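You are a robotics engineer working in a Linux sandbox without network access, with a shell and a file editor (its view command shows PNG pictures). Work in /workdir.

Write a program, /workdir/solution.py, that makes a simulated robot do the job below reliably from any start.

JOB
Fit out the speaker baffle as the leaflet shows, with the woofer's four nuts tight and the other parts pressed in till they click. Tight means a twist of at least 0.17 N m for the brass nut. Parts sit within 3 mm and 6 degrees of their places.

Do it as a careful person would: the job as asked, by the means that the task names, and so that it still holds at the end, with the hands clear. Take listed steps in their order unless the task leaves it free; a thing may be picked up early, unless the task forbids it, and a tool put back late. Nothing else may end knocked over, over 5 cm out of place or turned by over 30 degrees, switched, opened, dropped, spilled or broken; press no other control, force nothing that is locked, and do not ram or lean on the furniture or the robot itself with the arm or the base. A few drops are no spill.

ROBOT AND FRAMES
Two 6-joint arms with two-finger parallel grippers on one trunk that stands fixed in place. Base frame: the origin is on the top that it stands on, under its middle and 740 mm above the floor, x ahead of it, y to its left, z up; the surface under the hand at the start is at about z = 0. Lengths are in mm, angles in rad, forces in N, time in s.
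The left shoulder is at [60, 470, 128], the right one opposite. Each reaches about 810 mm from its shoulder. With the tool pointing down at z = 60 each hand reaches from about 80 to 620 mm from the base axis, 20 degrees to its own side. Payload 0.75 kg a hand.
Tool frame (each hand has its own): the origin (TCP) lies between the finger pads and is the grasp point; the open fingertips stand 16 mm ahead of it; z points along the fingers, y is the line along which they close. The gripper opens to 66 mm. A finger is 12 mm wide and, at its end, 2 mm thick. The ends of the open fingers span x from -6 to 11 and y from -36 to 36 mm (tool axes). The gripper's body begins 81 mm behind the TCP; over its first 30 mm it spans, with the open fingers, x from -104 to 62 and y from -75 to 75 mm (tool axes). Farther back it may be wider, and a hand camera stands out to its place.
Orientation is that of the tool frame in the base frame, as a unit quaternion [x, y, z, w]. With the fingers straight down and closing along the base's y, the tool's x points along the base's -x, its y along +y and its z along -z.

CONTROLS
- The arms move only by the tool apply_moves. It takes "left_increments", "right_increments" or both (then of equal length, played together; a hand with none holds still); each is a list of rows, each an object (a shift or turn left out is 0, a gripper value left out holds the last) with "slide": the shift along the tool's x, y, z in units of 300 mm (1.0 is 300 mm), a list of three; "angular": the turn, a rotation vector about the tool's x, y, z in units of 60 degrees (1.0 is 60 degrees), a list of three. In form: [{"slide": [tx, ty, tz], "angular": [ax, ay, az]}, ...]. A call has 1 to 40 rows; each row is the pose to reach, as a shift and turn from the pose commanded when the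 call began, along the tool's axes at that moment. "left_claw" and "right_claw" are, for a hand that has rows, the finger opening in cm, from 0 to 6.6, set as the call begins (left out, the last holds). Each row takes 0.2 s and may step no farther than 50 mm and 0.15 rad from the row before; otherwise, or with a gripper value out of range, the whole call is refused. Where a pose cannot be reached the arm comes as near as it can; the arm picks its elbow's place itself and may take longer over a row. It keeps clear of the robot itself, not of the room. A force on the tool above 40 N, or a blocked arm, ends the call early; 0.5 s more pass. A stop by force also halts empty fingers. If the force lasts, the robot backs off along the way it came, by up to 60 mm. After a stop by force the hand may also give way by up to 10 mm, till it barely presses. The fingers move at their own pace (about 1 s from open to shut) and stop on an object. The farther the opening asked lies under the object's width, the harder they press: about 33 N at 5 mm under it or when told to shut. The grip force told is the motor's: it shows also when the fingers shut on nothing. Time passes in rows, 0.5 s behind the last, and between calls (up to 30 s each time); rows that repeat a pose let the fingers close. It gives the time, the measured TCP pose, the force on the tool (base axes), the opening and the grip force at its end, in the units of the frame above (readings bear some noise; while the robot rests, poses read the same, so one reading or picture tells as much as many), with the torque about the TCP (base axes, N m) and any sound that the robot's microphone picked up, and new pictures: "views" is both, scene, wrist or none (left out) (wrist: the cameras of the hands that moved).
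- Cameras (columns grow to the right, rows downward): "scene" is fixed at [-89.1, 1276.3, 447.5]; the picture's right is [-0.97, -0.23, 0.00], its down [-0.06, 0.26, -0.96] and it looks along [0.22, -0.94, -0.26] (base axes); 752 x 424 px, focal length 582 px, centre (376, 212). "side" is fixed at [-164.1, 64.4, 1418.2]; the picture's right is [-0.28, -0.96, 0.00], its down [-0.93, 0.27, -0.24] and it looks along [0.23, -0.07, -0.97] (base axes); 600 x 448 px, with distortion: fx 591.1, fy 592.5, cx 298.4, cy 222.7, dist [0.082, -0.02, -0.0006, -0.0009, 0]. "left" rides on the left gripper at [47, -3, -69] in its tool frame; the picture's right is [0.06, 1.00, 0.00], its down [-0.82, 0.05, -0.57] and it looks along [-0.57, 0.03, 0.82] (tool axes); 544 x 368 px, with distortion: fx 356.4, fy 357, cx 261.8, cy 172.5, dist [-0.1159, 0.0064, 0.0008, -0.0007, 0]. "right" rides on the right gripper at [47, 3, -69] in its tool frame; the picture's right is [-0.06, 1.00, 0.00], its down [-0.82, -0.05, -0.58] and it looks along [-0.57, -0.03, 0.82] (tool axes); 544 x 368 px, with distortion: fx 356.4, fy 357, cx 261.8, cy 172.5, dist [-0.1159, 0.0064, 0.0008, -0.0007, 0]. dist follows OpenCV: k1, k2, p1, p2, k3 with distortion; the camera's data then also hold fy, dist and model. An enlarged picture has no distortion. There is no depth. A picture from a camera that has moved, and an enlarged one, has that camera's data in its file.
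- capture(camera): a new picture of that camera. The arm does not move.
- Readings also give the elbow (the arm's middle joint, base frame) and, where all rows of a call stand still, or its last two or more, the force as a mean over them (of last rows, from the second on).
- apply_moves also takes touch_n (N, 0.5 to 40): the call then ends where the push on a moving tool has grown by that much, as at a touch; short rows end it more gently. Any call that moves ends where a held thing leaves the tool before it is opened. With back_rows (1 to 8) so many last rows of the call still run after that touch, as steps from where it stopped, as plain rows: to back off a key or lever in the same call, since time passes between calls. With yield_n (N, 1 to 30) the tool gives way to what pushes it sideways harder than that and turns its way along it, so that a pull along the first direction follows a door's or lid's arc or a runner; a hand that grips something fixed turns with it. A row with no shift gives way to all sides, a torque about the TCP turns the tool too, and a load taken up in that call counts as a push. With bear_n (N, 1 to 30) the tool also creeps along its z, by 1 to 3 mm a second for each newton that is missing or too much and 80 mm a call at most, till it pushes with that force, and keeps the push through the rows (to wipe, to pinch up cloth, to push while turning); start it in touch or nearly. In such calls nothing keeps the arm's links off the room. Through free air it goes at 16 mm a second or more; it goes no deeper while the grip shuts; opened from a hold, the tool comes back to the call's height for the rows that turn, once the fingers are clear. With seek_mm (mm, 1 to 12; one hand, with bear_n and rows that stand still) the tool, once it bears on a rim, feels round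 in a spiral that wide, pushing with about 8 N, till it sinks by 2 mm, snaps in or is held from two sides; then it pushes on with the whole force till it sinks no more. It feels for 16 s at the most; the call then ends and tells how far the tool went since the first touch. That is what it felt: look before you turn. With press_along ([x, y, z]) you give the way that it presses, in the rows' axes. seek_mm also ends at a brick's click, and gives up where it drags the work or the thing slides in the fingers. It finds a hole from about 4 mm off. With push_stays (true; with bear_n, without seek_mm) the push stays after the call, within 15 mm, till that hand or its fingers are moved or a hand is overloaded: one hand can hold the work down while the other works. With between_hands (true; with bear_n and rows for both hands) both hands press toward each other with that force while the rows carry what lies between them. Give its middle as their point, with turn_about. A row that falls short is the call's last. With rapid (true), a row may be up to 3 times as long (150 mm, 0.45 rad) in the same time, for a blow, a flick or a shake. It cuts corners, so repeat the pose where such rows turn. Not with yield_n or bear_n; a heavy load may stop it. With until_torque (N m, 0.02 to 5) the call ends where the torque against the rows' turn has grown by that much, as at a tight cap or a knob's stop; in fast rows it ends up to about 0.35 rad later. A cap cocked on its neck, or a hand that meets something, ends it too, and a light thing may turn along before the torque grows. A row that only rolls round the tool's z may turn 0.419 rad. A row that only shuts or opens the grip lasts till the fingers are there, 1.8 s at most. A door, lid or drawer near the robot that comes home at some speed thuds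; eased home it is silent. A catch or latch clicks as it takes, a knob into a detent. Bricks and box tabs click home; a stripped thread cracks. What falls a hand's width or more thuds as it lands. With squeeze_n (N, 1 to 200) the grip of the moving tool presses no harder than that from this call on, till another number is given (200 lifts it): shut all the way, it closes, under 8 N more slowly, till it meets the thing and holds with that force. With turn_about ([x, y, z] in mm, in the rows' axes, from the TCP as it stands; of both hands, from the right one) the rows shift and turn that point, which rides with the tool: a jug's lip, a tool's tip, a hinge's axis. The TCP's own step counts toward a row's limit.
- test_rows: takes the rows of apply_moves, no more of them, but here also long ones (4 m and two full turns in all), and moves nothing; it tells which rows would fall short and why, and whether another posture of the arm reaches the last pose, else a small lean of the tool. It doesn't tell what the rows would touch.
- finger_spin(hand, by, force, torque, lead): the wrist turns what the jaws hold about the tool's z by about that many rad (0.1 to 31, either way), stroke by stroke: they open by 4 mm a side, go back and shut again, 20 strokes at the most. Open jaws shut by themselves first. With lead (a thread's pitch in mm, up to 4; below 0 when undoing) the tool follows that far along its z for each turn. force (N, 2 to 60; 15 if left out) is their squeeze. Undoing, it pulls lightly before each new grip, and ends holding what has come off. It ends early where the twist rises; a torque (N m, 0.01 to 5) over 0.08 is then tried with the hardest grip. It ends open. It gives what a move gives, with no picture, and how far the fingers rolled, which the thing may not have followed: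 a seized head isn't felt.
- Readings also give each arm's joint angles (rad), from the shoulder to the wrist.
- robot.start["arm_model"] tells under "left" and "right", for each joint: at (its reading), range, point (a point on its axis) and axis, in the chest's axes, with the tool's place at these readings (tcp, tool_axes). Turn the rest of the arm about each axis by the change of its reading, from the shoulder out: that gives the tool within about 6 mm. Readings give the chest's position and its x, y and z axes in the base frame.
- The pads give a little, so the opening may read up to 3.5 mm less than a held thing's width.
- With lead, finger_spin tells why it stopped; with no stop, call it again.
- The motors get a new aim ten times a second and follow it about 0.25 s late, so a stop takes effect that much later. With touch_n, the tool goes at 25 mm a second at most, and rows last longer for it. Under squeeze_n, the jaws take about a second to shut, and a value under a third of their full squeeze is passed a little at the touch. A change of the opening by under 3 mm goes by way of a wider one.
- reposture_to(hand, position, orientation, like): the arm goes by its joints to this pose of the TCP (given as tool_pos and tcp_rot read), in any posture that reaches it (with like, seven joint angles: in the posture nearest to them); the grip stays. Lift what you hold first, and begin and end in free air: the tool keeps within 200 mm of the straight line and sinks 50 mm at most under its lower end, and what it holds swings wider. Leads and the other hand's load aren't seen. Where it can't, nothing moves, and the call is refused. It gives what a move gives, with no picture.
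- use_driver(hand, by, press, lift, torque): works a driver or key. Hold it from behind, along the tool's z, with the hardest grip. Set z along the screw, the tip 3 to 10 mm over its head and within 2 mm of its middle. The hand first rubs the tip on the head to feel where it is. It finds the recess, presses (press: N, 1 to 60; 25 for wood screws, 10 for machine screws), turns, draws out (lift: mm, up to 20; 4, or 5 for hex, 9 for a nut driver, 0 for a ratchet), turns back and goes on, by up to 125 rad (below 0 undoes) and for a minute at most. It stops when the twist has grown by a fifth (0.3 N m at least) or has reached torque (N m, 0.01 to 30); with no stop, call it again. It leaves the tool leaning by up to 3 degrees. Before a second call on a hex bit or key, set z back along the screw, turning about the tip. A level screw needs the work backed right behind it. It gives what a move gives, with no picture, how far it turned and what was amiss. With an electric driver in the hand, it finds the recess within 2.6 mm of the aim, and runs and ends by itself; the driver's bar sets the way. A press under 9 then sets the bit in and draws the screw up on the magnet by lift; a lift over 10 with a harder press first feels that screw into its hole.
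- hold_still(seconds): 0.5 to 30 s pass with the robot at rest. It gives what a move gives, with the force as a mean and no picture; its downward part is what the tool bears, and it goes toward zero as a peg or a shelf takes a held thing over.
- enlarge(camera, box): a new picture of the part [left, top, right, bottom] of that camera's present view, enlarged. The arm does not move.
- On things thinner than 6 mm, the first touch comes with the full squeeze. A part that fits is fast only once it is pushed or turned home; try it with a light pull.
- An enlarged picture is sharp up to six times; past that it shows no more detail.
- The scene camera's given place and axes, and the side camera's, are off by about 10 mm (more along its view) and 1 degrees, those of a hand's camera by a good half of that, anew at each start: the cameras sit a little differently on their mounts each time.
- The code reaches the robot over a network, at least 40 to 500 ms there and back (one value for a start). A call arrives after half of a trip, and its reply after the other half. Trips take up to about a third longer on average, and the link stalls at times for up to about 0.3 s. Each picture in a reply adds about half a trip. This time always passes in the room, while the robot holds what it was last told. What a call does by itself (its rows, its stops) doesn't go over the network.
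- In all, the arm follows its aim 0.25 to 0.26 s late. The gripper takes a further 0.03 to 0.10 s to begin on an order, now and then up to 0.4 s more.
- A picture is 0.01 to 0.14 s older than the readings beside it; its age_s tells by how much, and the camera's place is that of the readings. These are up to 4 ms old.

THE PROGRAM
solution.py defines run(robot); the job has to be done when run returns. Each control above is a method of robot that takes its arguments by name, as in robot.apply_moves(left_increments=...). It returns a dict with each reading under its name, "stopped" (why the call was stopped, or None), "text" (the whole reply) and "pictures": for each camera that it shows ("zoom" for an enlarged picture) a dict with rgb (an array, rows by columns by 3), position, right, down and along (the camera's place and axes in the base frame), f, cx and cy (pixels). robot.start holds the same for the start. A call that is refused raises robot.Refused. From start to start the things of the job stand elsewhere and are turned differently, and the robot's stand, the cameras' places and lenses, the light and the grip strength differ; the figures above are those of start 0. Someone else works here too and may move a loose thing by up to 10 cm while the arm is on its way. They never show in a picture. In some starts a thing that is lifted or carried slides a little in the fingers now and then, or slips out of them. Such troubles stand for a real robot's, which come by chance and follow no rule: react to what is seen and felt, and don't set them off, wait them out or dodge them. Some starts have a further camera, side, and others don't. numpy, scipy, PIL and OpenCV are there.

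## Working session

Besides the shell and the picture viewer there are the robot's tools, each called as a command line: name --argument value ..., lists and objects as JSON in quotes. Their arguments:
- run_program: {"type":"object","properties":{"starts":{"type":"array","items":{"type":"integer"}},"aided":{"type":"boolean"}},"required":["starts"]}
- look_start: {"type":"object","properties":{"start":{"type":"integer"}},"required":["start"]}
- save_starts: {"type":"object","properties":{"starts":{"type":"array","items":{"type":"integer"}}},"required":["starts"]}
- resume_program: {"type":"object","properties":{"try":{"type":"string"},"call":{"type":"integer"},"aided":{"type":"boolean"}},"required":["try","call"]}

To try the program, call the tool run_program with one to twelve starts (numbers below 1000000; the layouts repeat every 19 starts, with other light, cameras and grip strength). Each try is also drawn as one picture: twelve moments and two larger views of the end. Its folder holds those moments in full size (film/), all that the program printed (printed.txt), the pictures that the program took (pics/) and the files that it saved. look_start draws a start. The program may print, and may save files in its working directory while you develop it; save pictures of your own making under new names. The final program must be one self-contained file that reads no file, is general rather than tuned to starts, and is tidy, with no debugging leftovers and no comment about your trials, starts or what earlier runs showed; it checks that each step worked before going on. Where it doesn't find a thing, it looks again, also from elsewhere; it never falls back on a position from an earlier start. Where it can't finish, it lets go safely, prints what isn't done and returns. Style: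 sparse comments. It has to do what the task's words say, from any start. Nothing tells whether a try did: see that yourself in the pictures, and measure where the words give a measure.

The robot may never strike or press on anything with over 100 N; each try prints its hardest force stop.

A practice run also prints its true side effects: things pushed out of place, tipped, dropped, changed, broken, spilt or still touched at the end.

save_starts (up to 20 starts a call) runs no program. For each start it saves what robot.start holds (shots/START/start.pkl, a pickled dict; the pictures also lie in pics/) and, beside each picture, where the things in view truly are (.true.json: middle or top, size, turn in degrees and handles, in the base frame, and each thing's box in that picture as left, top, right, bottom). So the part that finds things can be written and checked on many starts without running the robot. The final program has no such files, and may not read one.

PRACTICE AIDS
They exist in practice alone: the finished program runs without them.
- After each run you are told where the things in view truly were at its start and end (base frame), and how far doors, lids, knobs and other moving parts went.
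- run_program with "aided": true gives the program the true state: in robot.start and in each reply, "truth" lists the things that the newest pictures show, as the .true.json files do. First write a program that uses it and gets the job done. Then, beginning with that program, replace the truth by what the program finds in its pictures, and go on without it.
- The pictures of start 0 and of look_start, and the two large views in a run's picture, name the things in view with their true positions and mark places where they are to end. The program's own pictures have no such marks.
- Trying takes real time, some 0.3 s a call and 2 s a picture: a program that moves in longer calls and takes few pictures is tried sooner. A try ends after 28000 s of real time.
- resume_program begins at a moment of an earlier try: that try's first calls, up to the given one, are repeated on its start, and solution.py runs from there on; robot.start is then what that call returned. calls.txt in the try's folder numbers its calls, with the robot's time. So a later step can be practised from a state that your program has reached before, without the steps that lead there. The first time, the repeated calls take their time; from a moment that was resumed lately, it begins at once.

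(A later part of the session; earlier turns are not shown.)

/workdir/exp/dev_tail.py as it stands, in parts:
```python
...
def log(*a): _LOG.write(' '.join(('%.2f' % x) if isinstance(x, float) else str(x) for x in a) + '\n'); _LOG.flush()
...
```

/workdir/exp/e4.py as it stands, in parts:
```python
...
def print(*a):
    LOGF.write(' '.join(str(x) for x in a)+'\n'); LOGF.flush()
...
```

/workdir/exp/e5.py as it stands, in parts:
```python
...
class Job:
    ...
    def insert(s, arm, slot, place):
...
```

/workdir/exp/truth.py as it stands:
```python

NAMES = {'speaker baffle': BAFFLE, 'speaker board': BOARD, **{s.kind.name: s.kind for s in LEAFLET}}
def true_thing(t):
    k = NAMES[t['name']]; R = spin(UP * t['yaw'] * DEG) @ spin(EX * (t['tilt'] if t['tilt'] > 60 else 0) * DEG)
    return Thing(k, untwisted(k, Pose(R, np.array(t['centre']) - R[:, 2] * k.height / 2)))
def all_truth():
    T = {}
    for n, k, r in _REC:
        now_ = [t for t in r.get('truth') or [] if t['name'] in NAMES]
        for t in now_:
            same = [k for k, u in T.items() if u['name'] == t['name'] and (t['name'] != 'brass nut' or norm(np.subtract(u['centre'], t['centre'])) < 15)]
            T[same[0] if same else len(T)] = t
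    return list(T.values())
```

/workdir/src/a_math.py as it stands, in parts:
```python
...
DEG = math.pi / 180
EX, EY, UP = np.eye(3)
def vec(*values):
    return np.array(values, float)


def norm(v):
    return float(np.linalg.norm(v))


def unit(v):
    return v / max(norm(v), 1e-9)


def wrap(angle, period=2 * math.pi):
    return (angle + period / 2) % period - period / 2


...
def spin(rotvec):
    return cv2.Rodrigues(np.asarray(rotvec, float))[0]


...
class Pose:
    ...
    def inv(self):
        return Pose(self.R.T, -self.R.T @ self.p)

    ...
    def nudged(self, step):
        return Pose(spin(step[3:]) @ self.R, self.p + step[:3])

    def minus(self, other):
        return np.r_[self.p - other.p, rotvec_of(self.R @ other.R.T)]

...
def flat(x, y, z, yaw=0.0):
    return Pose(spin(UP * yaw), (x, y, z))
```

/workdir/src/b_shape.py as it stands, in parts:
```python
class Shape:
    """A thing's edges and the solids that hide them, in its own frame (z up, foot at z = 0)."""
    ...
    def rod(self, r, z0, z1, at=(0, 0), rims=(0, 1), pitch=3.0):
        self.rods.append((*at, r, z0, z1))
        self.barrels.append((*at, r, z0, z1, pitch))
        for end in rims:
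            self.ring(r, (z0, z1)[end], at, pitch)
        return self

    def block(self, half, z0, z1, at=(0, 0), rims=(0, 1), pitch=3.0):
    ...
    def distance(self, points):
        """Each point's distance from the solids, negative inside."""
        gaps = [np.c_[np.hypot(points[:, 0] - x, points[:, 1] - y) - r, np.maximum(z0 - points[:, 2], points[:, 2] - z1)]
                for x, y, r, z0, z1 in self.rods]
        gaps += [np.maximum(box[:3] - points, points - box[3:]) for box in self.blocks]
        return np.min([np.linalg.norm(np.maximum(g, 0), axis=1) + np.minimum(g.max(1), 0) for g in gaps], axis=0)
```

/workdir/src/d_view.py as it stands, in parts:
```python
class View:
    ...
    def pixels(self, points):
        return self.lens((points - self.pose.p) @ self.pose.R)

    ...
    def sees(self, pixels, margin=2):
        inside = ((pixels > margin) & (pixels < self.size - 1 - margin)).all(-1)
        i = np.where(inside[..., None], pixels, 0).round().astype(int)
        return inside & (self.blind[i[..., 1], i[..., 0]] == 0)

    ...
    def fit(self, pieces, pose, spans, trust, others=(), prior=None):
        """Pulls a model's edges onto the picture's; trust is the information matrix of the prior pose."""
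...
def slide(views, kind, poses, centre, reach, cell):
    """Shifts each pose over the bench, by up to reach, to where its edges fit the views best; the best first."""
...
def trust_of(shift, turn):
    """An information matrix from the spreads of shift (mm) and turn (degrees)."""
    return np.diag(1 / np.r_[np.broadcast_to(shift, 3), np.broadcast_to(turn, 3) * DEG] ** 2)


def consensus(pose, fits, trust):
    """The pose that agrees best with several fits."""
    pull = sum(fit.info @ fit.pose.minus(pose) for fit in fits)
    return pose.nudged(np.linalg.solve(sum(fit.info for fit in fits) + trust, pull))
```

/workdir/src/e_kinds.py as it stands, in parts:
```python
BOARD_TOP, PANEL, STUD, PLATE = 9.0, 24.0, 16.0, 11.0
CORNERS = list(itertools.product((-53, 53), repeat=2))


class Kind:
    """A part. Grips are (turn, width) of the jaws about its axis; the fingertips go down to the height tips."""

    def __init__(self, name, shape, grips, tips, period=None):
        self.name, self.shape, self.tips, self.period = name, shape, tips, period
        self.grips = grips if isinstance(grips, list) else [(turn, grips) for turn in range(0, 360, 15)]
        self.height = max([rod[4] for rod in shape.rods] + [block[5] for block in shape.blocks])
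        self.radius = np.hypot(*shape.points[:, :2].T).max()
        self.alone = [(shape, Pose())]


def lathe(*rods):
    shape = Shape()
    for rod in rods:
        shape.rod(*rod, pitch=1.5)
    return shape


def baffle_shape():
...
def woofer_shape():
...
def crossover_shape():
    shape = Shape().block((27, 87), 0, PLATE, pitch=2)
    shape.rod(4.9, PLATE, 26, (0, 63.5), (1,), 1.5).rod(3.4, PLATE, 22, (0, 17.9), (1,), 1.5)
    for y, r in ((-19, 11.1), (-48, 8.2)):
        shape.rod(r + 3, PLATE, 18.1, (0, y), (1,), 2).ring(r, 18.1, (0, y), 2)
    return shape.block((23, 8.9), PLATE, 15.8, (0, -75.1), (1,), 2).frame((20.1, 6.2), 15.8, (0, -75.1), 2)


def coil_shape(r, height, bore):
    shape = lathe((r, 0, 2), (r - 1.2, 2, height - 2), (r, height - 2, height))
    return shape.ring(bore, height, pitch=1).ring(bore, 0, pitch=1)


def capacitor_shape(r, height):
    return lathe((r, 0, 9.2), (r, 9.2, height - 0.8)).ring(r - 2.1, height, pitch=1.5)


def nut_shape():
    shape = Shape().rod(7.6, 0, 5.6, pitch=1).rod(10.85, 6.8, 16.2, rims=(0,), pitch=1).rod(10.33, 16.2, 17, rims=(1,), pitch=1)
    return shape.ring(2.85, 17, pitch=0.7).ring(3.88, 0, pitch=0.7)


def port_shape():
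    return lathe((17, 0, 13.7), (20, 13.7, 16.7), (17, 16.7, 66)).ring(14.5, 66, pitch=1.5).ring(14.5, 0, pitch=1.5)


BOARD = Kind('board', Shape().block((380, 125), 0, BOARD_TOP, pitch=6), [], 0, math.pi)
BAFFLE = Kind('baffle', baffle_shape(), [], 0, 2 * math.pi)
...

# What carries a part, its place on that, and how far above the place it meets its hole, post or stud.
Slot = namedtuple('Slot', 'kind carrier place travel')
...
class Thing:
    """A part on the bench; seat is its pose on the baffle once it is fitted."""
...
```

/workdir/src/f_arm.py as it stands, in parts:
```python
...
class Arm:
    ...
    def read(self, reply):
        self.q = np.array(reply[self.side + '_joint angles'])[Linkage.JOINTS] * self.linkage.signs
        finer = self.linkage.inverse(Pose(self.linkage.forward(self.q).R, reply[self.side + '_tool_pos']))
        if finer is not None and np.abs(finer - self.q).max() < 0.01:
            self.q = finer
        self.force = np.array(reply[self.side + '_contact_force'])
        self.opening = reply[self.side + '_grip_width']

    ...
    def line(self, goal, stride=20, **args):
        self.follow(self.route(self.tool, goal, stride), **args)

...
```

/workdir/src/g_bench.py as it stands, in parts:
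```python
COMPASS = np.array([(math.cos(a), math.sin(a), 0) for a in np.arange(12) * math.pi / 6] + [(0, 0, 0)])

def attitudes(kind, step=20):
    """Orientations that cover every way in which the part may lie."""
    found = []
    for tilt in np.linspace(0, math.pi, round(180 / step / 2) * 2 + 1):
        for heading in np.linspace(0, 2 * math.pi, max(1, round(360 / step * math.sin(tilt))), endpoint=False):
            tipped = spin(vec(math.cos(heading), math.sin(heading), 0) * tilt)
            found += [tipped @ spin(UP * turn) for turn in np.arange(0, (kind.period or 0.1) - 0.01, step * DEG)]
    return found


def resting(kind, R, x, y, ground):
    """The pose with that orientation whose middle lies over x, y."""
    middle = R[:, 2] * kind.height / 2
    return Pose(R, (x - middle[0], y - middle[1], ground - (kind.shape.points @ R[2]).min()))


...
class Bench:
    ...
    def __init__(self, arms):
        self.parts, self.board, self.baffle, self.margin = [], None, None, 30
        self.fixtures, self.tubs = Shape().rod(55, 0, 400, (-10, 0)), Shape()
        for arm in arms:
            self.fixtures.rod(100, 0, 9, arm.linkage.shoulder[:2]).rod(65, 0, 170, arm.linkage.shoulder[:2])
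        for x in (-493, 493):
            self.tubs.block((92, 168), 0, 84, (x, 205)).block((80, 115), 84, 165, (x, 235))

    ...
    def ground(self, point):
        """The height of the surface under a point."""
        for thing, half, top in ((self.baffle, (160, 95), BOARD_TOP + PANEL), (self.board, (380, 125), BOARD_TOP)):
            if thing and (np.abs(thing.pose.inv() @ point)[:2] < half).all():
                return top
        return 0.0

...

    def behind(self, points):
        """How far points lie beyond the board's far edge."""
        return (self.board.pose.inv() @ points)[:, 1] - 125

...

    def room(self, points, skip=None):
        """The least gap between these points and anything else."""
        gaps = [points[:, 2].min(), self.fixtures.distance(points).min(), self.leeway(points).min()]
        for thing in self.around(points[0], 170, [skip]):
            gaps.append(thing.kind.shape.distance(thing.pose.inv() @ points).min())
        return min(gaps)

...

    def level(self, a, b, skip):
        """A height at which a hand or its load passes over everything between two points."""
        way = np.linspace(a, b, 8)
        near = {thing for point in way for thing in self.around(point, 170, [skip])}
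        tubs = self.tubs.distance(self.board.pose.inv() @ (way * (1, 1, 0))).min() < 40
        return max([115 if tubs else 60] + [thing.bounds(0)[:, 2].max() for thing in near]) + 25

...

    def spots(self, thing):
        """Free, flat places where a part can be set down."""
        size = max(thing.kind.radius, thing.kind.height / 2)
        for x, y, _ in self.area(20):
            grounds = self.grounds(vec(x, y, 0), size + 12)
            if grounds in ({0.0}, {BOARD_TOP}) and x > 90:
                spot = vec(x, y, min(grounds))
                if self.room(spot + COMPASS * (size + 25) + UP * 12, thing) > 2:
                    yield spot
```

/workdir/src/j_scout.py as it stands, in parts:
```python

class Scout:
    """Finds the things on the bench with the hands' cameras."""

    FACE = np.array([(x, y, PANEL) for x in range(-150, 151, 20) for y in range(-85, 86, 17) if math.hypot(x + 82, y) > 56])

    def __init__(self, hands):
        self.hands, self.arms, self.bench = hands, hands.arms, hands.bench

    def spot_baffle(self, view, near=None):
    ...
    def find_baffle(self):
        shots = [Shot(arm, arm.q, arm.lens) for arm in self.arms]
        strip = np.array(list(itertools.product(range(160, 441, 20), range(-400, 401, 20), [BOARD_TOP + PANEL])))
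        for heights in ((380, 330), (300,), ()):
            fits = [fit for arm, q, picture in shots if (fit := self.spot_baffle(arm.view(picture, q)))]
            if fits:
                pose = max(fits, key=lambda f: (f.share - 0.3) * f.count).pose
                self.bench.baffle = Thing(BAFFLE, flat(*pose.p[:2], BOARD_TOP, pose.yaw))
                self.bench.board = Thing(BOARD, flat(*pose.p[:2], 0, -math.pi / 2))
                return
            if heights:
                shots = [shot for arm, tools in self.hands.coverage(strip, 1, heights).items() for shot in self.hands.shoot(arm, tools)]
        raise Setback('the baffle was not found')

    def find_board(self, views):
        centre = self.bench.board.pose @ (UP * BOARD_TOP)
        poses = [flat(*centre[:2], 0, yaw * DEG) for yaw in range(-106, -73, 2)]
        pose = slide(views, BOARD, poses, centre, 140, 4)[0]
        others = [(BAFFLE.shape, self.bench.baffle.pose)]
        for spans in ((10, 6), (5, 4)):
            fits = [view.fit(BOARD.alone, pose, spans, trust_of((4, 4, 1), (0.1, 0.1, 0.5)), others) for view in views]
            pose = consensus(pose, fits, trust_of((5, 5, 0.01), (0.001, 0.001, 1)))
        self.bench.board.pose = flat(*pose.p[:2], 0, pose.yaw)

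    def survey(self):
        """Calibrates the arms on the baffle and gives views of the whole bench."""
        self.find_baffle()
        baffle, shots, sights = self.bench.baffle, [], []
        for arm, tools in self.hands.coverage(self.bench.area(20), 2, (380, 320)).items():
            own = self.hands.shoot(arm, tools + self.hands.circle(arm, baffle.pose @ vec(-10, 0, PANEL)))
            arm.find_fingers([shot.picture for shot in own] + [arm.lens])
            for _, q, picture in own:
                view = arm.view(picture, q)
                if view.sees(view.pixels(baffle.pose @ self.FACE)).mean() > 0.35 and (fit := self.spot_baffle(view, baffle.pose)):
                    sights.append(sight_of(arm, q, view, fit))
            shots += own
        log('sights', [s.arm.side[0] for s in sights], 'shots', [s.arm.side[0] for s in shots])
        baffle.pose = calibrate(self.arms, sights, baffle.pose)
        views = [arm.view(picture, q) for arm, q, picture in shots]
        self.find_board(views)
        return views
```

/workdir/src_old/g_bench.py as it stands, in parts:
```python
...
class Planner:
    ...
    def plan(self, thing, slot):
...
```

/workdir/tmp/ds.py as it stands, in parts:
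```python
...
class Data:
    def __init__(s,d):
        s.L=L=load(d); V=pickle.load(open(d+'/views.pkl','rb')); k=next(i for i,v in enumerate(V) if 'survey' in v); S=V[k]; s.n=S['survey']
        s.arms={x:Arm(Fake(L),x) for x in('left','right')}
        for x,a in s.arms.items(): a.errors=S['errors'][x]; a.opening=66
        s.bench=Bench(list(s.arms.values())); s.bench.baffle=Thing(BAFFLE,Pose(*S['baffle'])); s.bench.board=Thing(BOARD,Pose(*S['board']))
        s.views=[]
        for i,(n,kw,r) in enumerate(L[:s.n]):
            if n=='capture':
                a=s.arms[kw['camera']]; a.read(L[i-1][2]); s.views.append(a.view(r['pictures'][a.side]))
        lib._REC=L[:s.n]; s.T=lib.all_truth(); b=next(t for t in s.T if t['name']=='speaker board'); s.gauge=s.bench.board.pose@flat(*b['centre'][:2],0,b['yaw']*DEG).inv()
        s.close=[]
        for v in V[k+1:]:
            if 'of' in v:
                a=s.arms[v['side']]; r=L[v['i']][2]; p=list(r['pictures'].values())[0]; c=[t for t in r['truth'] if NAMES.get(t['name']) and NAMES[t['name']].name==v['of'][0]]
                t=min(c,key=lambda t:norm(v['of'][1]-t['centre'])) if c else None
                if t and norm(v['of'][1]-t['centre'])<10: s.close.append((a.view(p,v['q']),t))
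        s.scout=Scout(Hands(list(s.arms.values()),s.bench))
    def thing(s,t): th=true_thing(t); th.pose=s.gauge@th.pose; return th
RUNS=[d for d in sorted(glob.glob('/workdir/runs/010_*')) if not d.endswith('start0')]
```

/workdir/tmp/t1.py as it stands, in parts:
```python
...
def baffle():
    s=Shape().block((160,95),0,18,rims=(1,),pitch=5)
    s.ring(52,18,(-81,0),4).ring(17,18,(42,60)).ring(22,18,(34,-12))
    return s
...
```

View /workdir/tmp/m.jpg

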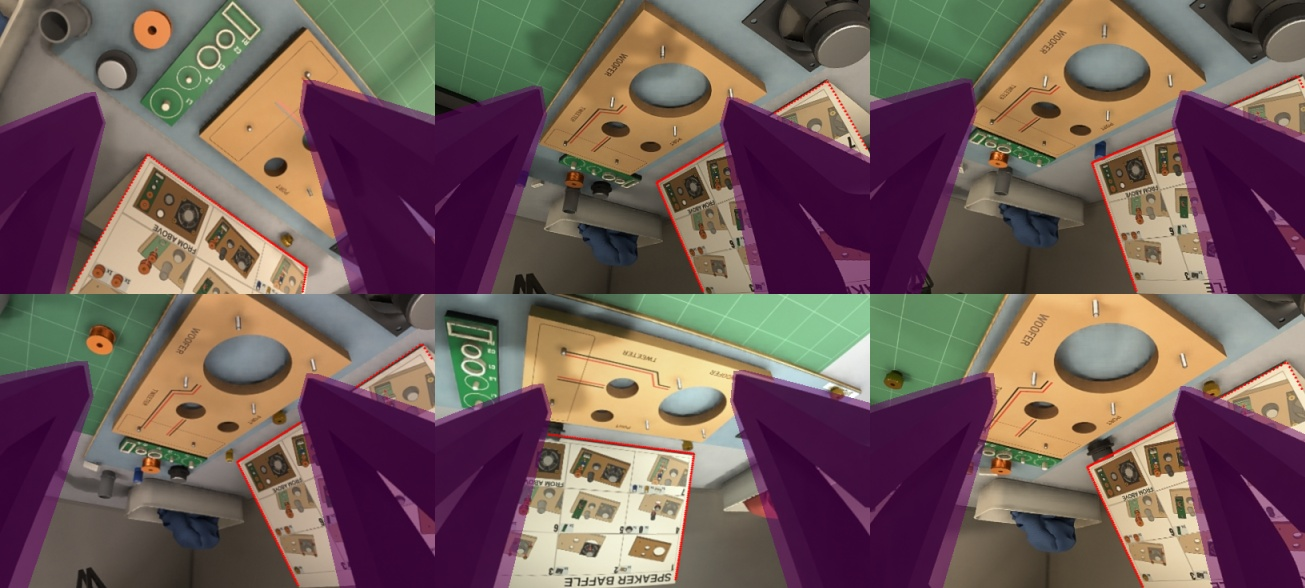

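```bash
cd /workdir && sed -i 's/LEAFLET/STEPS/g' src/*.py exp/truth.py exp/e7.py tmp/sim.py && python3 - <<'EOF'
s=open('src/e_kinds.py').read()
s=s.replace('''CORNERS = list(itertools.product((-53, 53), repeat=2))
''','''CORNERS = [(-53, -53), (53, 53), (53, -53), (-53, 53)]
LETTERING = [
    [(-13.1, -2.7), (-13.1, 2.7)], [(-11.4, -1.5), (-11.4, 1.5)], [(-8.6, -1.5), (-8.6, 1.5)],
    [(-7.1, 2.7), (-5.7, -2.7), (-4.4, 2.5), (-3.1, -2.7), (-1.7, 2.7)],
    [(2.9, 2.7), (1.2, -1), (4.7, -1)], [(3.8, 0.7), (3.8, -2.7)],
    [(6.1, -2.7), (6.1, 2.5), (8.5, 2.5)], [(8, 0), (9.1, -2.7)], [(10.1, 2.5), (13.1, 2.5), (11.3, -2.7)]]
# Mixes of log red, green and blue in which a part stands out from the bench.
BRASS, COPPER, BLUE, GREEN = (0.3, 0.7, -1), (1.6, -1.3, -0.3), (-1, 0, 1), (-1, 1.3, -0.3)
DARK, LIGHT = (-0.33, -0.33, -0.33), (0.9, 0.7, 0)
''')
a=s.index('class Kind:'); b=s.index('def lathe')
s=s[:a]+'''class Kind:
    """A sort of thing. Grips are (turn, width) of the jaws about its axis, tips is how high over its foot
    the fingertips stop, rests are the tilts at which it may lie, period is its turn of symmetry (None if round)."""

    def __init__(self, name, shape, grips=(), tips=0, tint=None, rests=(0,), period=None):
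        self.name, self.shape, self.tips, self.tint, self.rests, self.period = name, shape, tips, tint, rests, period
        self.grips = [(turn, grips) for turn in range(0, 360, 15)] if np.isscalar(grips) else grips
        self.height = max([rod[4] for rod in shape.rods] + [block[5] for block in shape.blocks])
        self.radius = np.hypot(*shape.points[:, :2].T).max()
        self.size = max(self.radius, self.height / 2)
        self.alone = [(shape, Pose())]


'''+s[b:]
a=s.index("BOARD = Kind("); b=s.index('# What carries')
s=s[:a]+'''def tweeter_shape():
    return lathe((21.5, 0, 9.9), (26, 9.9, 12.8), (18.3, 12.8, 27.8), (16.9, 27.8, 31))


def resistor_shape():
    shape = Shape().block((20, 6), 0, 15, pitch=1.5)
    for stroke in LETTERING:
        for a, b in zip(stroke, stroke[1:]):
            side = np.cross(unit(vec(*b, 0) - vec(*a, 0)), UP) * 0.4
            shape.line(vec(*a, 15) + side, vec(*b, 15) + side, 2.5).line(vec(*a, 15) - side, vec(*b, 15) - side, 2.5)
    return shape


def leaflet_shape():
    shape = Shape().line((-210, 0, 0), (210, 0, 0), 5)
    shape.blocks.append((-210, 0, -60, 210, 150, 300))
    return shape.line((-210, 0, 0), (-210, 0, 100)).line((210, 0, 0), (210, 0, 100))


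LEAFLET = Kind('leaflet', leaflet_shape())
BOARD = Kind('board', Shape().block((380, 125), 0, BOARD_TOP, pitch=6))
BAFFLE = Kind('baffle', baffle_shape())
WOOFER = Kind('woofer', woofer_shape(), 54.6, 37, DARK, (0,), math.pi / 2)
NUT = Kind('brass nut', nut_shape(), 21.6, 5, BRASS, (0, 90, 180))
PORT = Kind('port tube', port_shape(), 34, 22, DARK, (0, 93, 180))
TWEETER = Kind('tweeter', tweeter_shape(), 36.6, 16, DARK, (0, 180))
CROSSOVER = Kind('crossover board', crossover_shape(), [(90, 54), (270, 54)], 3, GREEN, (0,), 2 * math.pi)
LARGE_COIL = Kind('large coil', coil_shape(21, 22, 5.1), 42, 4, COPPER, (0, 90))
SMALL_COIL = Kind('small coil', coil_shape(15, 18, 3.65), 30, 4, COPPER, (0, 90))
RESISTOR = Kind('resistor', resistor_shape(), [(0, 12), (180, 12), (90, 40), (270, 40)], 7, LIGHT, (0, 90, -90, 180), math.pi)
SMALL_CAPACITOR = Kind('small capacitor', capacitor_shape(8, 26), 16, 10, BRASS, (0, 90, 180))
LARGE_CAPACITOR = Kind('large capacitor', capacitor_shape(11, 34), 22, 11, BLUE, (0, 90, 180))

'''+s[b:]
open('src/e_kinds.py','w').write(s)

s=open('src/g_bench.py').read()
a=s.index('def attitudes'); b=s.index('def resting')
s=s[:a]+'''def attitudes(kind):
    """The orientations in which a part comes to rest."""
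    step = min(15 * DEG, 5 / kind.size)
    for tilt in kind.rests:
        turns = [0] if tilt % 180 == 0 and not kind.period else np.arange(0, math.pi / 2 if kind is WOOFER else 2 * math.pi, step)
        yield from (spin(UP * turn) @ spin(EX * tilt * DEG) for turn in turns)


'''+s[b:]
s=s.replace("self.parts, self.board, self.baffle, self.margin = [], None, None, 30","self.parts, self.board, self.baffle, self.leaflet = [], None, None, None")
a=s.index('    def behind(self'); b=s.index('    def room(self')
s=s[:a]+'''    def lay_board(self, pose):
        """Until it is seen, the leaflet is taken to stand close behind the board."""
        self.board = Thing(BOARD, pose)
        self.leaflet = Thing(LEAFLET, pose @ Pose(spin(EX * -30 * DEG), (0, 150, 2)))

    def leeway(self, points):
        """Each point's gap from the walls, the tubs and the leaflet."""
        if not self.board:
            return np.min([570 - np.abs(points[:, 1]), 430 + 0.57 * points[:, 2] - points[:, 0], points[:, 2] - 150], axis=0)
        local = self.board.pose.inv() @ points
        return np.min([750 - np.abs(local[:, 0]), self.tubs.distance(local),
                       LEAFLET.shape.distance(self.leaflet.pose.inv() @ points) - 3], axis=0)

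'''+s[b:]
a=s.index('    def level(self'); b=s.index('    def spots(self')
s=s[:a]+'''    def holds(self, points):
        """At which of these places a part may lie."""
        points = points * (1, 1, 0) + UP * 12
        x, y, _ = (self.board.pose.inv() @ points).T
        return (np.abs(x) < 600) & (y < 290) & (points[:, 0] > -40) & (self.leeway(points) > 4) & (self.fixtures.distance(points) > 8)

    def area(self, cell):
        grid = self.board.pose @ np.array(list(itertools.product(np.arange(-560, 561, cell), np.arange(-360, 241, cell), [12.0])))
        return grid[self.holds(grid)]

'''+s[b:]
s=s.replace("        size = max(thing.kind.radius, thing.kind.height / 2)\n","        size = thing.kind.size\n")
open('src/g_bench.py','w').write(s)

s=open('src/j_scout.py').read()
s=s.replace("self.bench.board = Thing(BOARD, flat(*pose.p[:2], 0, -math.pi / 2))","self.bench.lay_board(flat(*pose.p[:2], 0, -math.pi / 2))")
a=s.index('    def find_board'); b=s.index('    def survey')
s=s[:a]+'''    def place_of(self, thing, views, reach):
        """The pose of the board or the leaflet, from a guess."""
        poses = [thing.pose.nudged(vec(0, 0, 0, 0, 0, turn * DEG)) for turn in np.arange(-12, 12.1, 1.5)]
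        pose = slide(views, thing.kind, poses, thing.pose.p + UP * 6, reach, 4)[0]
        others = [(BAFFLE.shape, self.bench.baffle.pose)]
        for spans in ((10, 6), (5, 4)):
            fits = [view.fit(thing.kind.alone, pose, spans, trust_of((4, 4, 1), (0.1, 0.1, 0.5)), others) for view in views]
            pose = consensus(pose, fits, trust_of((5, 5, 0.001), (0.001, 0.001, 1)))
        log(thing.kind.name, pose.p, pose.yaw / DEG, sum(fit.share * fit.count for fit in fits) / sum(fit.count for fit in fits))
        return pose if sum((fit.share - 0.45) * fit.count for fit in fits) > 0 else thing.pose

    def leads(self, views, kinds, centre, reach):
        """For each kind, places where the views show something of its colour and size, the likeliest first."""
        cell, half = 3, round(reach / 3) + 30
        steps = np.arange(-half, half + 1) * cell
        grid = vec(*centre[:2], 22) + np.stack(np.broadcast_arrays(steps, steps[:, None], 0), -1)
        allowed = self.bench.holds(grid.reshape(-1, 3)).reshape(grid.shape[:2]) & (np.hypot(steps, steps[:, None]) < reach)
        plans = []
        for view in views:
            colours, seen = view.plan(np.log(view.rgb.astype(np.float32) + 12), grid[half, half], half, cell)
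            slant = np.linalg.norm((grid - view.pose.p)[..., :2], axis=2) / (view.pose.p[2] - 22)
            plans.append((colours, seen & (slant < 1.2), np.exp(-2 * slant ** 2).astype(np.float32)))
        found = {}
        for kind in kinds:
            span = min(2 * kind.size, 130 if kind is WOOFER else 56) / cell
            window, total, weights = np.ones((round(span * 1.2) + 3,) * 2), 0, 0.05
            for colours, seen, weight in plans:
                tint = np.where(seen, colours @ np.float32(kind.tint), 9)
                total += np.minimum(tint - cv2.morphologyEx(tint, cv2.MORPH_OPEN, window), 0.9) * seen * weight
                weights += seen * weight
            score = cv2.GaussianBlur(total / weights, (0, 0), span / 4) * allowed
            peaks = np.argwhere((score == cv2.dilate(score, np.ones((round(span * 0.8) | 1,) * 2))) & (score > 0.03))
            found[kind] = [grid[y, x] for y, x in sorted(peaks, key=lambda peak: -score[tuple(peak)])]
        return found

    def match(self, views, kind, point):
        """The part of that kind that best explains the views near a point, and how well."""
        cage = point + COMPASS * (kind.size * 0.7 + 8)
        views = sorted(views, key=lambda view: norm((view.pose.p - point) * (1.6, 1.6, 1)) / (view.sees(view.pixels(cage)).mean() + 0.01) ** 2)
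        views = [view for view in views[:3] if view.sees(view.pixels(cage)).mean() > 0.6]
        if not views:
            return None, 0
        poses = [resting(kind, R, *point[:2], self.bench.ground(point)) for R in attitudes(kind)]
        poses = slide(views, kind, poses, poses[0] @ (UP * kind.height / 2), 14 + kind.size / 2, 1.5 if kind.size < 40 else 2.5)
        best = None, 0, -math.inf
        for pose in distinct(poses, 3):
            fits = [view.fit(kind.alone, pose, (6, 4, 3), trust_of(4, 4)) for view in views]
            share = sum(fit.share * fit.count for fit in fits) / max(sum(fit.count for fit in fits), 1)
            if (merit := sum((fit.share - 0.4) * fit.count for fit in fits)) > best[2]:
                best = Thing(kind, consensus(pose, fits, trust_of((9, 9, 0.5), (0.3, 0.3, 5)))), share, merit
        return best[:2]

'''+s[b:]
s=s.replace("        self.find_board(views)\n","        self.bench.lay_board(self.place_of(self.bench.board, views, 140))\n        self.bench.leaflet.pose = self.place_of(self.bench.leaflet, views, 80)\n")
s=s.replace('''class Scout:''','''def distinct(poses, count):
    """The first few poses that are turned unlike each other."""
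    chosen = []
    for pose in poses:
        if len(chosen) < count and all(norm(pose.minus(other)[3:]) > 0.3 for other in chosen):
            chosen.append(pose)
    return chosen


class Scout:''')
open('src/j_scout.py','w').write(s)
s=open('tmp/ds.py').read()
s=s.replace("s.bench.board=Thing(BOARD,Pose(*S['board']))","s.bench.lay_board(Pose(*S['board']))").replace("    def thing(s,t)","        s.bench.leaflet.pose=s.scout.place_of(s.bench.leaflet,s.views,80)\n    def thing(s,t)")
open('tmp/ds.py','w').write(s)
EOF
cat > tmp/d2.py <<'EOF'
import sys; sys.path.insert(0,'/workdir/tmp')
from ds import *
KINDS=list(dict.fromkeys(s.kind for s in STEPS))
for d in RUNS[int(sys.argv[1])::2]:
    t0=time.time(); D=Data(d); t=[t for n,k,r in D.L for t in (r.get('truth') or []) if t['name']=='speaker leaflet'][0]
    P=D.gauge@flat(*t['centre'][:2],0,t['yaw']*DEG)@flat(0,-96.5,0); t1=time.time()
    leads=D.scout.leads(D.views,KINDS,D.bench.board.pose.p,700); t2=time.time(); TH=[D.thing(t) for t in D.T if NAMES[t['name']] in KINDS]
    print(d[-7:],'leaflet err',(D.bench.leaflet.pose.p-P.p).round(),round(wrap(D.bench.leaflet.pose.yaw-P.yaw)/DEG,1),'%.0fs %.0fs'%(t1-t0,t2-t1))
    for k in KINDS:
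        o=[]
        for p in leads[k][:9 if k is NUT else 7 if k.size<40 else 3]:
            th,sh=D.scout.match(D.views,k,p)
            if th is None: o.append('--'); continue
            near=min(TH,key=lambda t:norm((t.middle-th.middle)[:2])); e=norm((near.middle-th.middle)[:2])
            o.append(('[%.2f e%d t%d/%d]'%(sh,e,th.pose.tilt/DEG,near.pose.tilt/DEG) if near.kind is k and e<15 else '%.2f%s'%(sh,near.kind.name[0]+near.kind.name.split()[-1][:2] if e<near.kind.size+5 else '')))
        print('  ',k.name[:9].ljust(9),*o)
    print('   %.0fs'%(time.time()-t2))
EOF
export OMP_NUM_THREADS=1; python3 tmp/d2.py 0 > tmp/o1 2>&1 & OMP_NUM_THREADS=1 python3 tmp/d2.py 1 > tmp/o2 2>&1; wait; cat tmp/o1 tmp/o2
```

```text
_start1 leaflet err [ 2. -1.  2.] 0.5 10s 8s
   woofer    [0.71 e0 t0/0] 0.18 0.24
   brass nut [0.81 e0 t0/0] 0.25sco [0.55 e0 t89/90] [0.88 e0 t0/0] [0.81 e0 t0/0] 0.22 0.24lco 0.23lco 0.41
   port tube 0.38wwo 0.31wwo 0.42 [0.57 e0 t0/0] 0.34ttw 0.40cbo 0.43cbo
   tweeter   0.24wwo 0.21wwo 0.30ptu [0.71 e0 t0/0] 0.17 0.51cbo 0.26cbo
   crossover [0.80 e0 t0/0] 0.26 0.22
   large coi [0.81 e0 t1/0] 0.34sco 0.27 0.26 0.15 0.19 0.12
   small coi 0.33lco [0.79 e0 t0/0] 0.26 0.35 0.53 0.66cbo 0.41bnu
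   resistor  0.49 0.29 0.21 0.27wwo 0.28ttw 0.47 0.32
   small cap 0.47bnu 0.28sco 0.31lco 0.54bnu 0.32lco 0.43bnu 0.32
   large cap 0.27 0.29 0.25 [0.66 e1 t0/0] 0.30 0.26lco 0.23
   50s
start11 leaflet err [3. 1. 2.] 0.3 10s 7s
   woofer    [0.71 e0 t0/0] 0.25 0.18
   brass nut [0.79 e0 t0/0] 0.40sca 0.34sco [0.79 e0 t0/0] 0.31lco 0.32lco [0.84 e0 t0/0] 0.21 0.32
   port tube 0.30wwo 0.33wwo [0.65 e0 t0/0] 0.33 0.36 0.35cbo 0.22
   tweeter   0.26wwo 0.18wwo 0.27wwo 0.15 0.18 0.31ptu 0.29
   crossover [0.79 e0 t0/0] 0.28 0.16
   large coi 0.40sco 0.24 [0.83 e0 t0/0] 0.32 0.22 0.17 0.18
   small coi [0.77 e0 t0/0] 0.34lco 0.22 0.17 0.38sca 0.31bnu 0.31bnu
   resistor  0.23wwo 0.16 0.26 0.51 0.53wwo 0.34ttw 0.26
   small cap 0.29sco 0.44bnu [0.46 e1 t90/90] 0.43 0.46bnu 0.35lco 0.44bnu
   large cap 0.26 0.39sco 0.33 [0.70 e0 t0/0] 0.25 0.21 0.19
   51s
start15 leaflet err [ 3. -1.  2.] 0.1 7s 7s
   woofer    [0.64 e0 t0/0] 0.31 0.20
   brass nut 0.40sca 0.25sco [0.74 e0 t0/0] 0.27lco [0.67 e1 t0/0] [0.71 e0 t0/0] 0.37 [0.72 e1 t0/0] 0.32
   port tube 0.23wwo 0.27wwo 0.37ttw [0.58 e0 t0/0] 0.26 0.22 0.22
   tweeter   0.26wwo 0.41ptu [0.54 e0 t2/0] 0.18 0.52cbo 0.28 0.50lco
   crossover [0.67 e0 t1/0] 0.33 0.69
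   large coi [0.86 e0 t1/0] 0.28sco 0.30 0.27 0.28 0.36 0.22sca
   small coi 0.28lco [0.84 e0 t0/0] 0.42sca 0.26 0.27 0.29bnu 0.75cbo
   resistor  0.24wwo 0.19 0.50 0.58 0.54wwo 0.30lco 0.36
   small cap [0.50 e0 t90/90] 0.35sco 0.34lco 0.36bnu 0.46bnu 0.42bnu 0.26
   large cap 0.31 0.45bnu 0.31 0.33sco 0.40 0.34sca 0.32
   53s
start18 leaflet err [ 3. -1.  2.] -0.1 9s 7s
   woofer    [0.74 e0 t0/0] 0.23 0.20
   brass nut [0.81 e1 t0/0] [0.83 e1 t0/0] 0.33sca 0.28sco 0.27lco 0.27lco 0.23 0.31 0.29
   port tube 0.34wwo 0.34cbo 0.27wwo 0.50 0.30 0.19 0.26
   tweeter   0.18wwo 0.44cbo 0.25wwo 0.30 0.12 0.24cbo 0.22
   crossover [0.89 e0 t0/0] 0.28 0.30
   large coi [0.77 e1 t1/0] 0.25 0.30 0.26sco 0.12 0.33 0.29
   small coi 0.32lco [0.80 e1 t0/0] 0.20 0.26 0.27 0.30sca 0.38bnu
   resistor  0.25wwo 0.30ptu 0.23 0.29lco 0.29ttw 0.55 0.28
   small cap 0.31lco 0.31sco 0.44bnu 0.51bnu [0.59 e0 t0/0] 0.38bnu 0.32
   large cap 0.38 0.37 0.27 0.32lco 0.34 0.27 0.30lco
   49s
_start5 leaflet err [2. 1. 2.] -0.2 8s 6s
   woofer    [0.73 e0 t0/0] 0.24 0.24
   brass nut [0.73 e0 t0/0] 0.31lco 0.23lco 0.27sco 0.35 [0.71 e0 t0/0] 0.39 0.31 0.30
   port tube 0.30wwo 0.28 0.44cbo 0.31 0.39ttw 0.30 0.28
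   tweeter   0.22wwo 0.25 0.20 0.45cbo [0.74 e0 t0/0] 0.17bnu 0.15cbo
   crossover [0.81 e0 t0/0] 0.29 0.17
   large coi [0.82 e0 t0/0] 0.31sco 0.26bnu 0.15 0.17 0.43ttw 0.14
   small coi 0.33lco [0.74 e0 t0/0] 0.31bnu 0.29 0.77cbo 0.37cbo 0.77cbo
   resistor  0.26wwo 0.51 0.54 0.31ttw 0.39 0.60wwo 0.48wwo
   small cap 0.33bnu 0.35lco 0.35lco 0.30sco 0.23 0.42bnu 0.28
   large cap 0.24 0.37bnu 0.21 0.33 0.28 0.28lco [0.59 e0 t0/0]
   42s
_start9 leaflet err [ 2. -2.  2.] -1.1 9s 7s
   woofer    [0.68 e0 t0/0] 0.13 0.22
   brass nut [0.81 e0 t0/0] [0.79 e1 t0/0] 0.29lco 0.26sco [0.80 e2 t0/0] [0.78 e1 t0/0] 0.33 0.35sca 0.30
   port tube 0.30wwo 0.36ttw [0.46 e1 t0/0] 0.35cbo 0.41cbo 0.40 0.20
   tweeter   0.26wwo 0.32ptu 0.33 0.17 0.29 0.26cbo [0.64 e0 t0/0]
   crossover [0.67 e0 t1/0] 0.34 --
   large coi [0.77 e1 t1/0] 0.20 0.29sco 0.12 0.25 0.23 0.31
   small coi 0.33lco [0.74 e1 t0/0] 0.31bnu 0.75 0.27 0.28bnu 0.59cbo
   resistor  0.20 0.22 0.39 0.28lco 0.26ttw 0.50 0.36wwo
   small cap 0.46bnu 0.27lco 0.32sco 0.41bnu 0.44bnu 0.50bnu 0.35
   large cap 0.25 0.27 0.33 0.30 0.62bnu 0.25sca 0.26
   45s
start10 leaflet err [2. 0. 2.] 0.2 12s 10s
   woofer    [0.72 e0 t0/0] 0.12lco 0.17
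   brass nut [0.81 e1 t0/0] [0.85 e1 t0/0] [0.88 e0 t0/0] [0.83 e1 t0/0] 0.28sco 0.21 0.22lco 0.28lco 0.29
   port tube 0.27wwo 0.24 0.34ttw 0.27 0.33cbo [0.50 e0 t0/0] 0.33
   tweeter   0.26wwo 0.15 [0.64 e0 t0/0] 0.24ptu 0.08 0.27 0.29
   crossover [0.69 e0 t0/0] [0.69 e0 t0/0] 0.31
   large coi [0.80 e0 t1/0] 0.14 0.15 0.22 0.31sco 0.14 0.16
   small coi 0.33lco [0.79 e2 t1/0] 0.20 0.56cbo 0.21 0.35cbo 0.34bnu
   resistor  0.25lco 0.27 0.54wwo 0.50wwo 0.26ttw 0.38wwo 0.45
   small cap 0.54bnu 0.43bnu 0.50bnu 0.47bnu 0.31lco 0.30sco 0.28
   large cap 0.33 0.29 0.22lco 0.25lco 0.28 0.29 0.17
   49s
start14 leaflet err [3. 1. 2.] 0.2 7s 6s
   woofer    [0.67 e0 t0/0] 0.24 0.30
   brass nut [0.85 e1 t0/0] [0.74 e0 t0/0] [0.80 e0 t0/0] [0.81 e0 t0/0] 0.26 0.20 0.34sca 0.25lco 0.27
   port tube 0.39wwo 0.31wwo 0.29 0.23wwo [0.60 e0 t0/0] 0.37cbo 0.34ttw
   tweeter   0.24wwo 0.36wwo 0.38wwo 0.22 0.25 0.30 [0.72 e0 t0/0]
   crossover [0.82 e0 t0/0] 0.36 0.20
   large coi [0.82 e0 t1/0] 0.21 0.17 0.11 0.18 0.15 0.31
   small coi 0.35lco [0.78 e0 t0/0] 0.26bnu 0.14 0.23bnu 0.30 0.37bnu
   resistor  0.13 0.33lco 0.25wwo 0.46 0.39 0.32ttw 0.25bnu
   small cap 0.42bnu 0.50bnu 0.39bnu 0.45bnu 0.31lco 0.21 [0.51 e2 t179/0]
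   large cap 0.24 0.28 0.53bnu 0.21 0.42 0.32lco 0.29sca
   53s
start16 leaflet err [ 2. -2.  2.] -0.0 8s 7s
   woofer    [0.67 e0 t0/0] 0.27cbo 0.22
   brass nut 0.28lco 0.27lco [0.73 e1 t0/0] 0.30sco [0.82 e1 t0/0] [0.76 e0 t0/0] [0.78 e1 t0/0] 0.30 0.39sca
   port tube 0.30wwo [0.60 e0 t0/0] 0.34ttw 0.27 0.29cbo 0.34cbo 0.27
   tweeter   0.25wwo 0.28ptu 0.45wwo 0.20 0.44cbo [0.50 e0 t2/0] 0.24
   crossover [0.83 e0 t0/0] 0.19 0.22
   large coi [0.77 e0 t0/0] 0.18 0.12 0.17 0.14 0.22 0.21
   small coi 0.34lco [0.77 e1 t0/0] 0.33bnu 0.24 0.48 0.31bnu 0.33cbo
   resistor  0.46 0.28lco 0.24 0.16 0.35wwo 0.47wwo 0.29
   small cap 0.32lco 0.29sco 0.40bnu 0.35bnu 0.42bnu 0.42bnu 0.26
   large cap 0.26 [0.47 e7 t89/90] 0.22 0.21 0.30 0.41sca 0.24cbo
   52s
_start2 leaflet err [3. 1. 2.] -0.4 7s 6s
   woofer    [0.71 e1 t0/0] 0.25 0.29
   brass nut 0.28lco 0.26sco [0.84 e0 t0/0] [0.78 e1 t0/0] 0.23 0.31 [0.77 e0 t0/0] 0.35 0.40
   port tube 0.39wwo 0.24 0.21wwo 0.40cbo 0.35 0.23 [0.63 e0 t0/0]
   tweeter   0.20wwo 0.25wwo 0.26 0.23wwo [0.74 e0 t0/0] 0.31 0.21lca
   crossover [0.80 e0 t0/0] 0.17 0.32
   large coi [0.75 e2 t4/0] 0.19 0.18 0.28sco 0.16 0.15 0.17
   small coi [0.78 e0 t0/0] 0.32lco 0.51 0.21 0.40 0.77cbo 0.31bnu
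   resistor  0.28wwo 0.43 0.22 0.37 0.29 0.62wwo 0.34
   small cap 0.32lco 0.31sco 0.38lco 0.50bnu 0.46bnu 0.45bnu 0.29
   large cap 0.33 [0.52 e0 t89/90] 0.34 0.31 0.30lco 0.36 0.36
   48s
_start7 leaflet err [ 3. -0.  2.] -0.2 9s 5s
   woofer    [0.69 e0 t0/0] 0.20 0.21
   brass nut 0.27sco [0.78 e0 t179/180] [0.83 e0 t0/0] [0.69 e1 t0/0] [0.87 e0 t0/0] 0.21 0.20lco 0.31lco 0.28
   port tube 0.29wwo 0.34wwo 0.31wwo 0.19 0.41cbo 0.29 0.24
   tweeter   0.19wwo 0.26wwo 0.34wwo 0.10 0.49cbo 0.12 0.11
   crossover [0.74 e1 t0/0] 0.30 0.33
   large coi 0.28sco 0.11 0.16 0.27 0.20 0.24 [0.82 e0 t0/0]
   small coi [0.46 e0 t0/0] 0.26lco 0.13 0.23 0.30bnu 0.38bnu 0.37bnu
   resistor  0.25wwo 0.19 0.28ttw 0.25 0.28 0.19ttw 0.58
   small cap 0.34sco 0.59bnu 0.51bnu 0.35bnu 0.50bnu 0.30lco 0.29
   large cap 0.26 0.26 0.27 [0.52 e1 t0/0] 0.34sco 0.27 0.29
   42s
```

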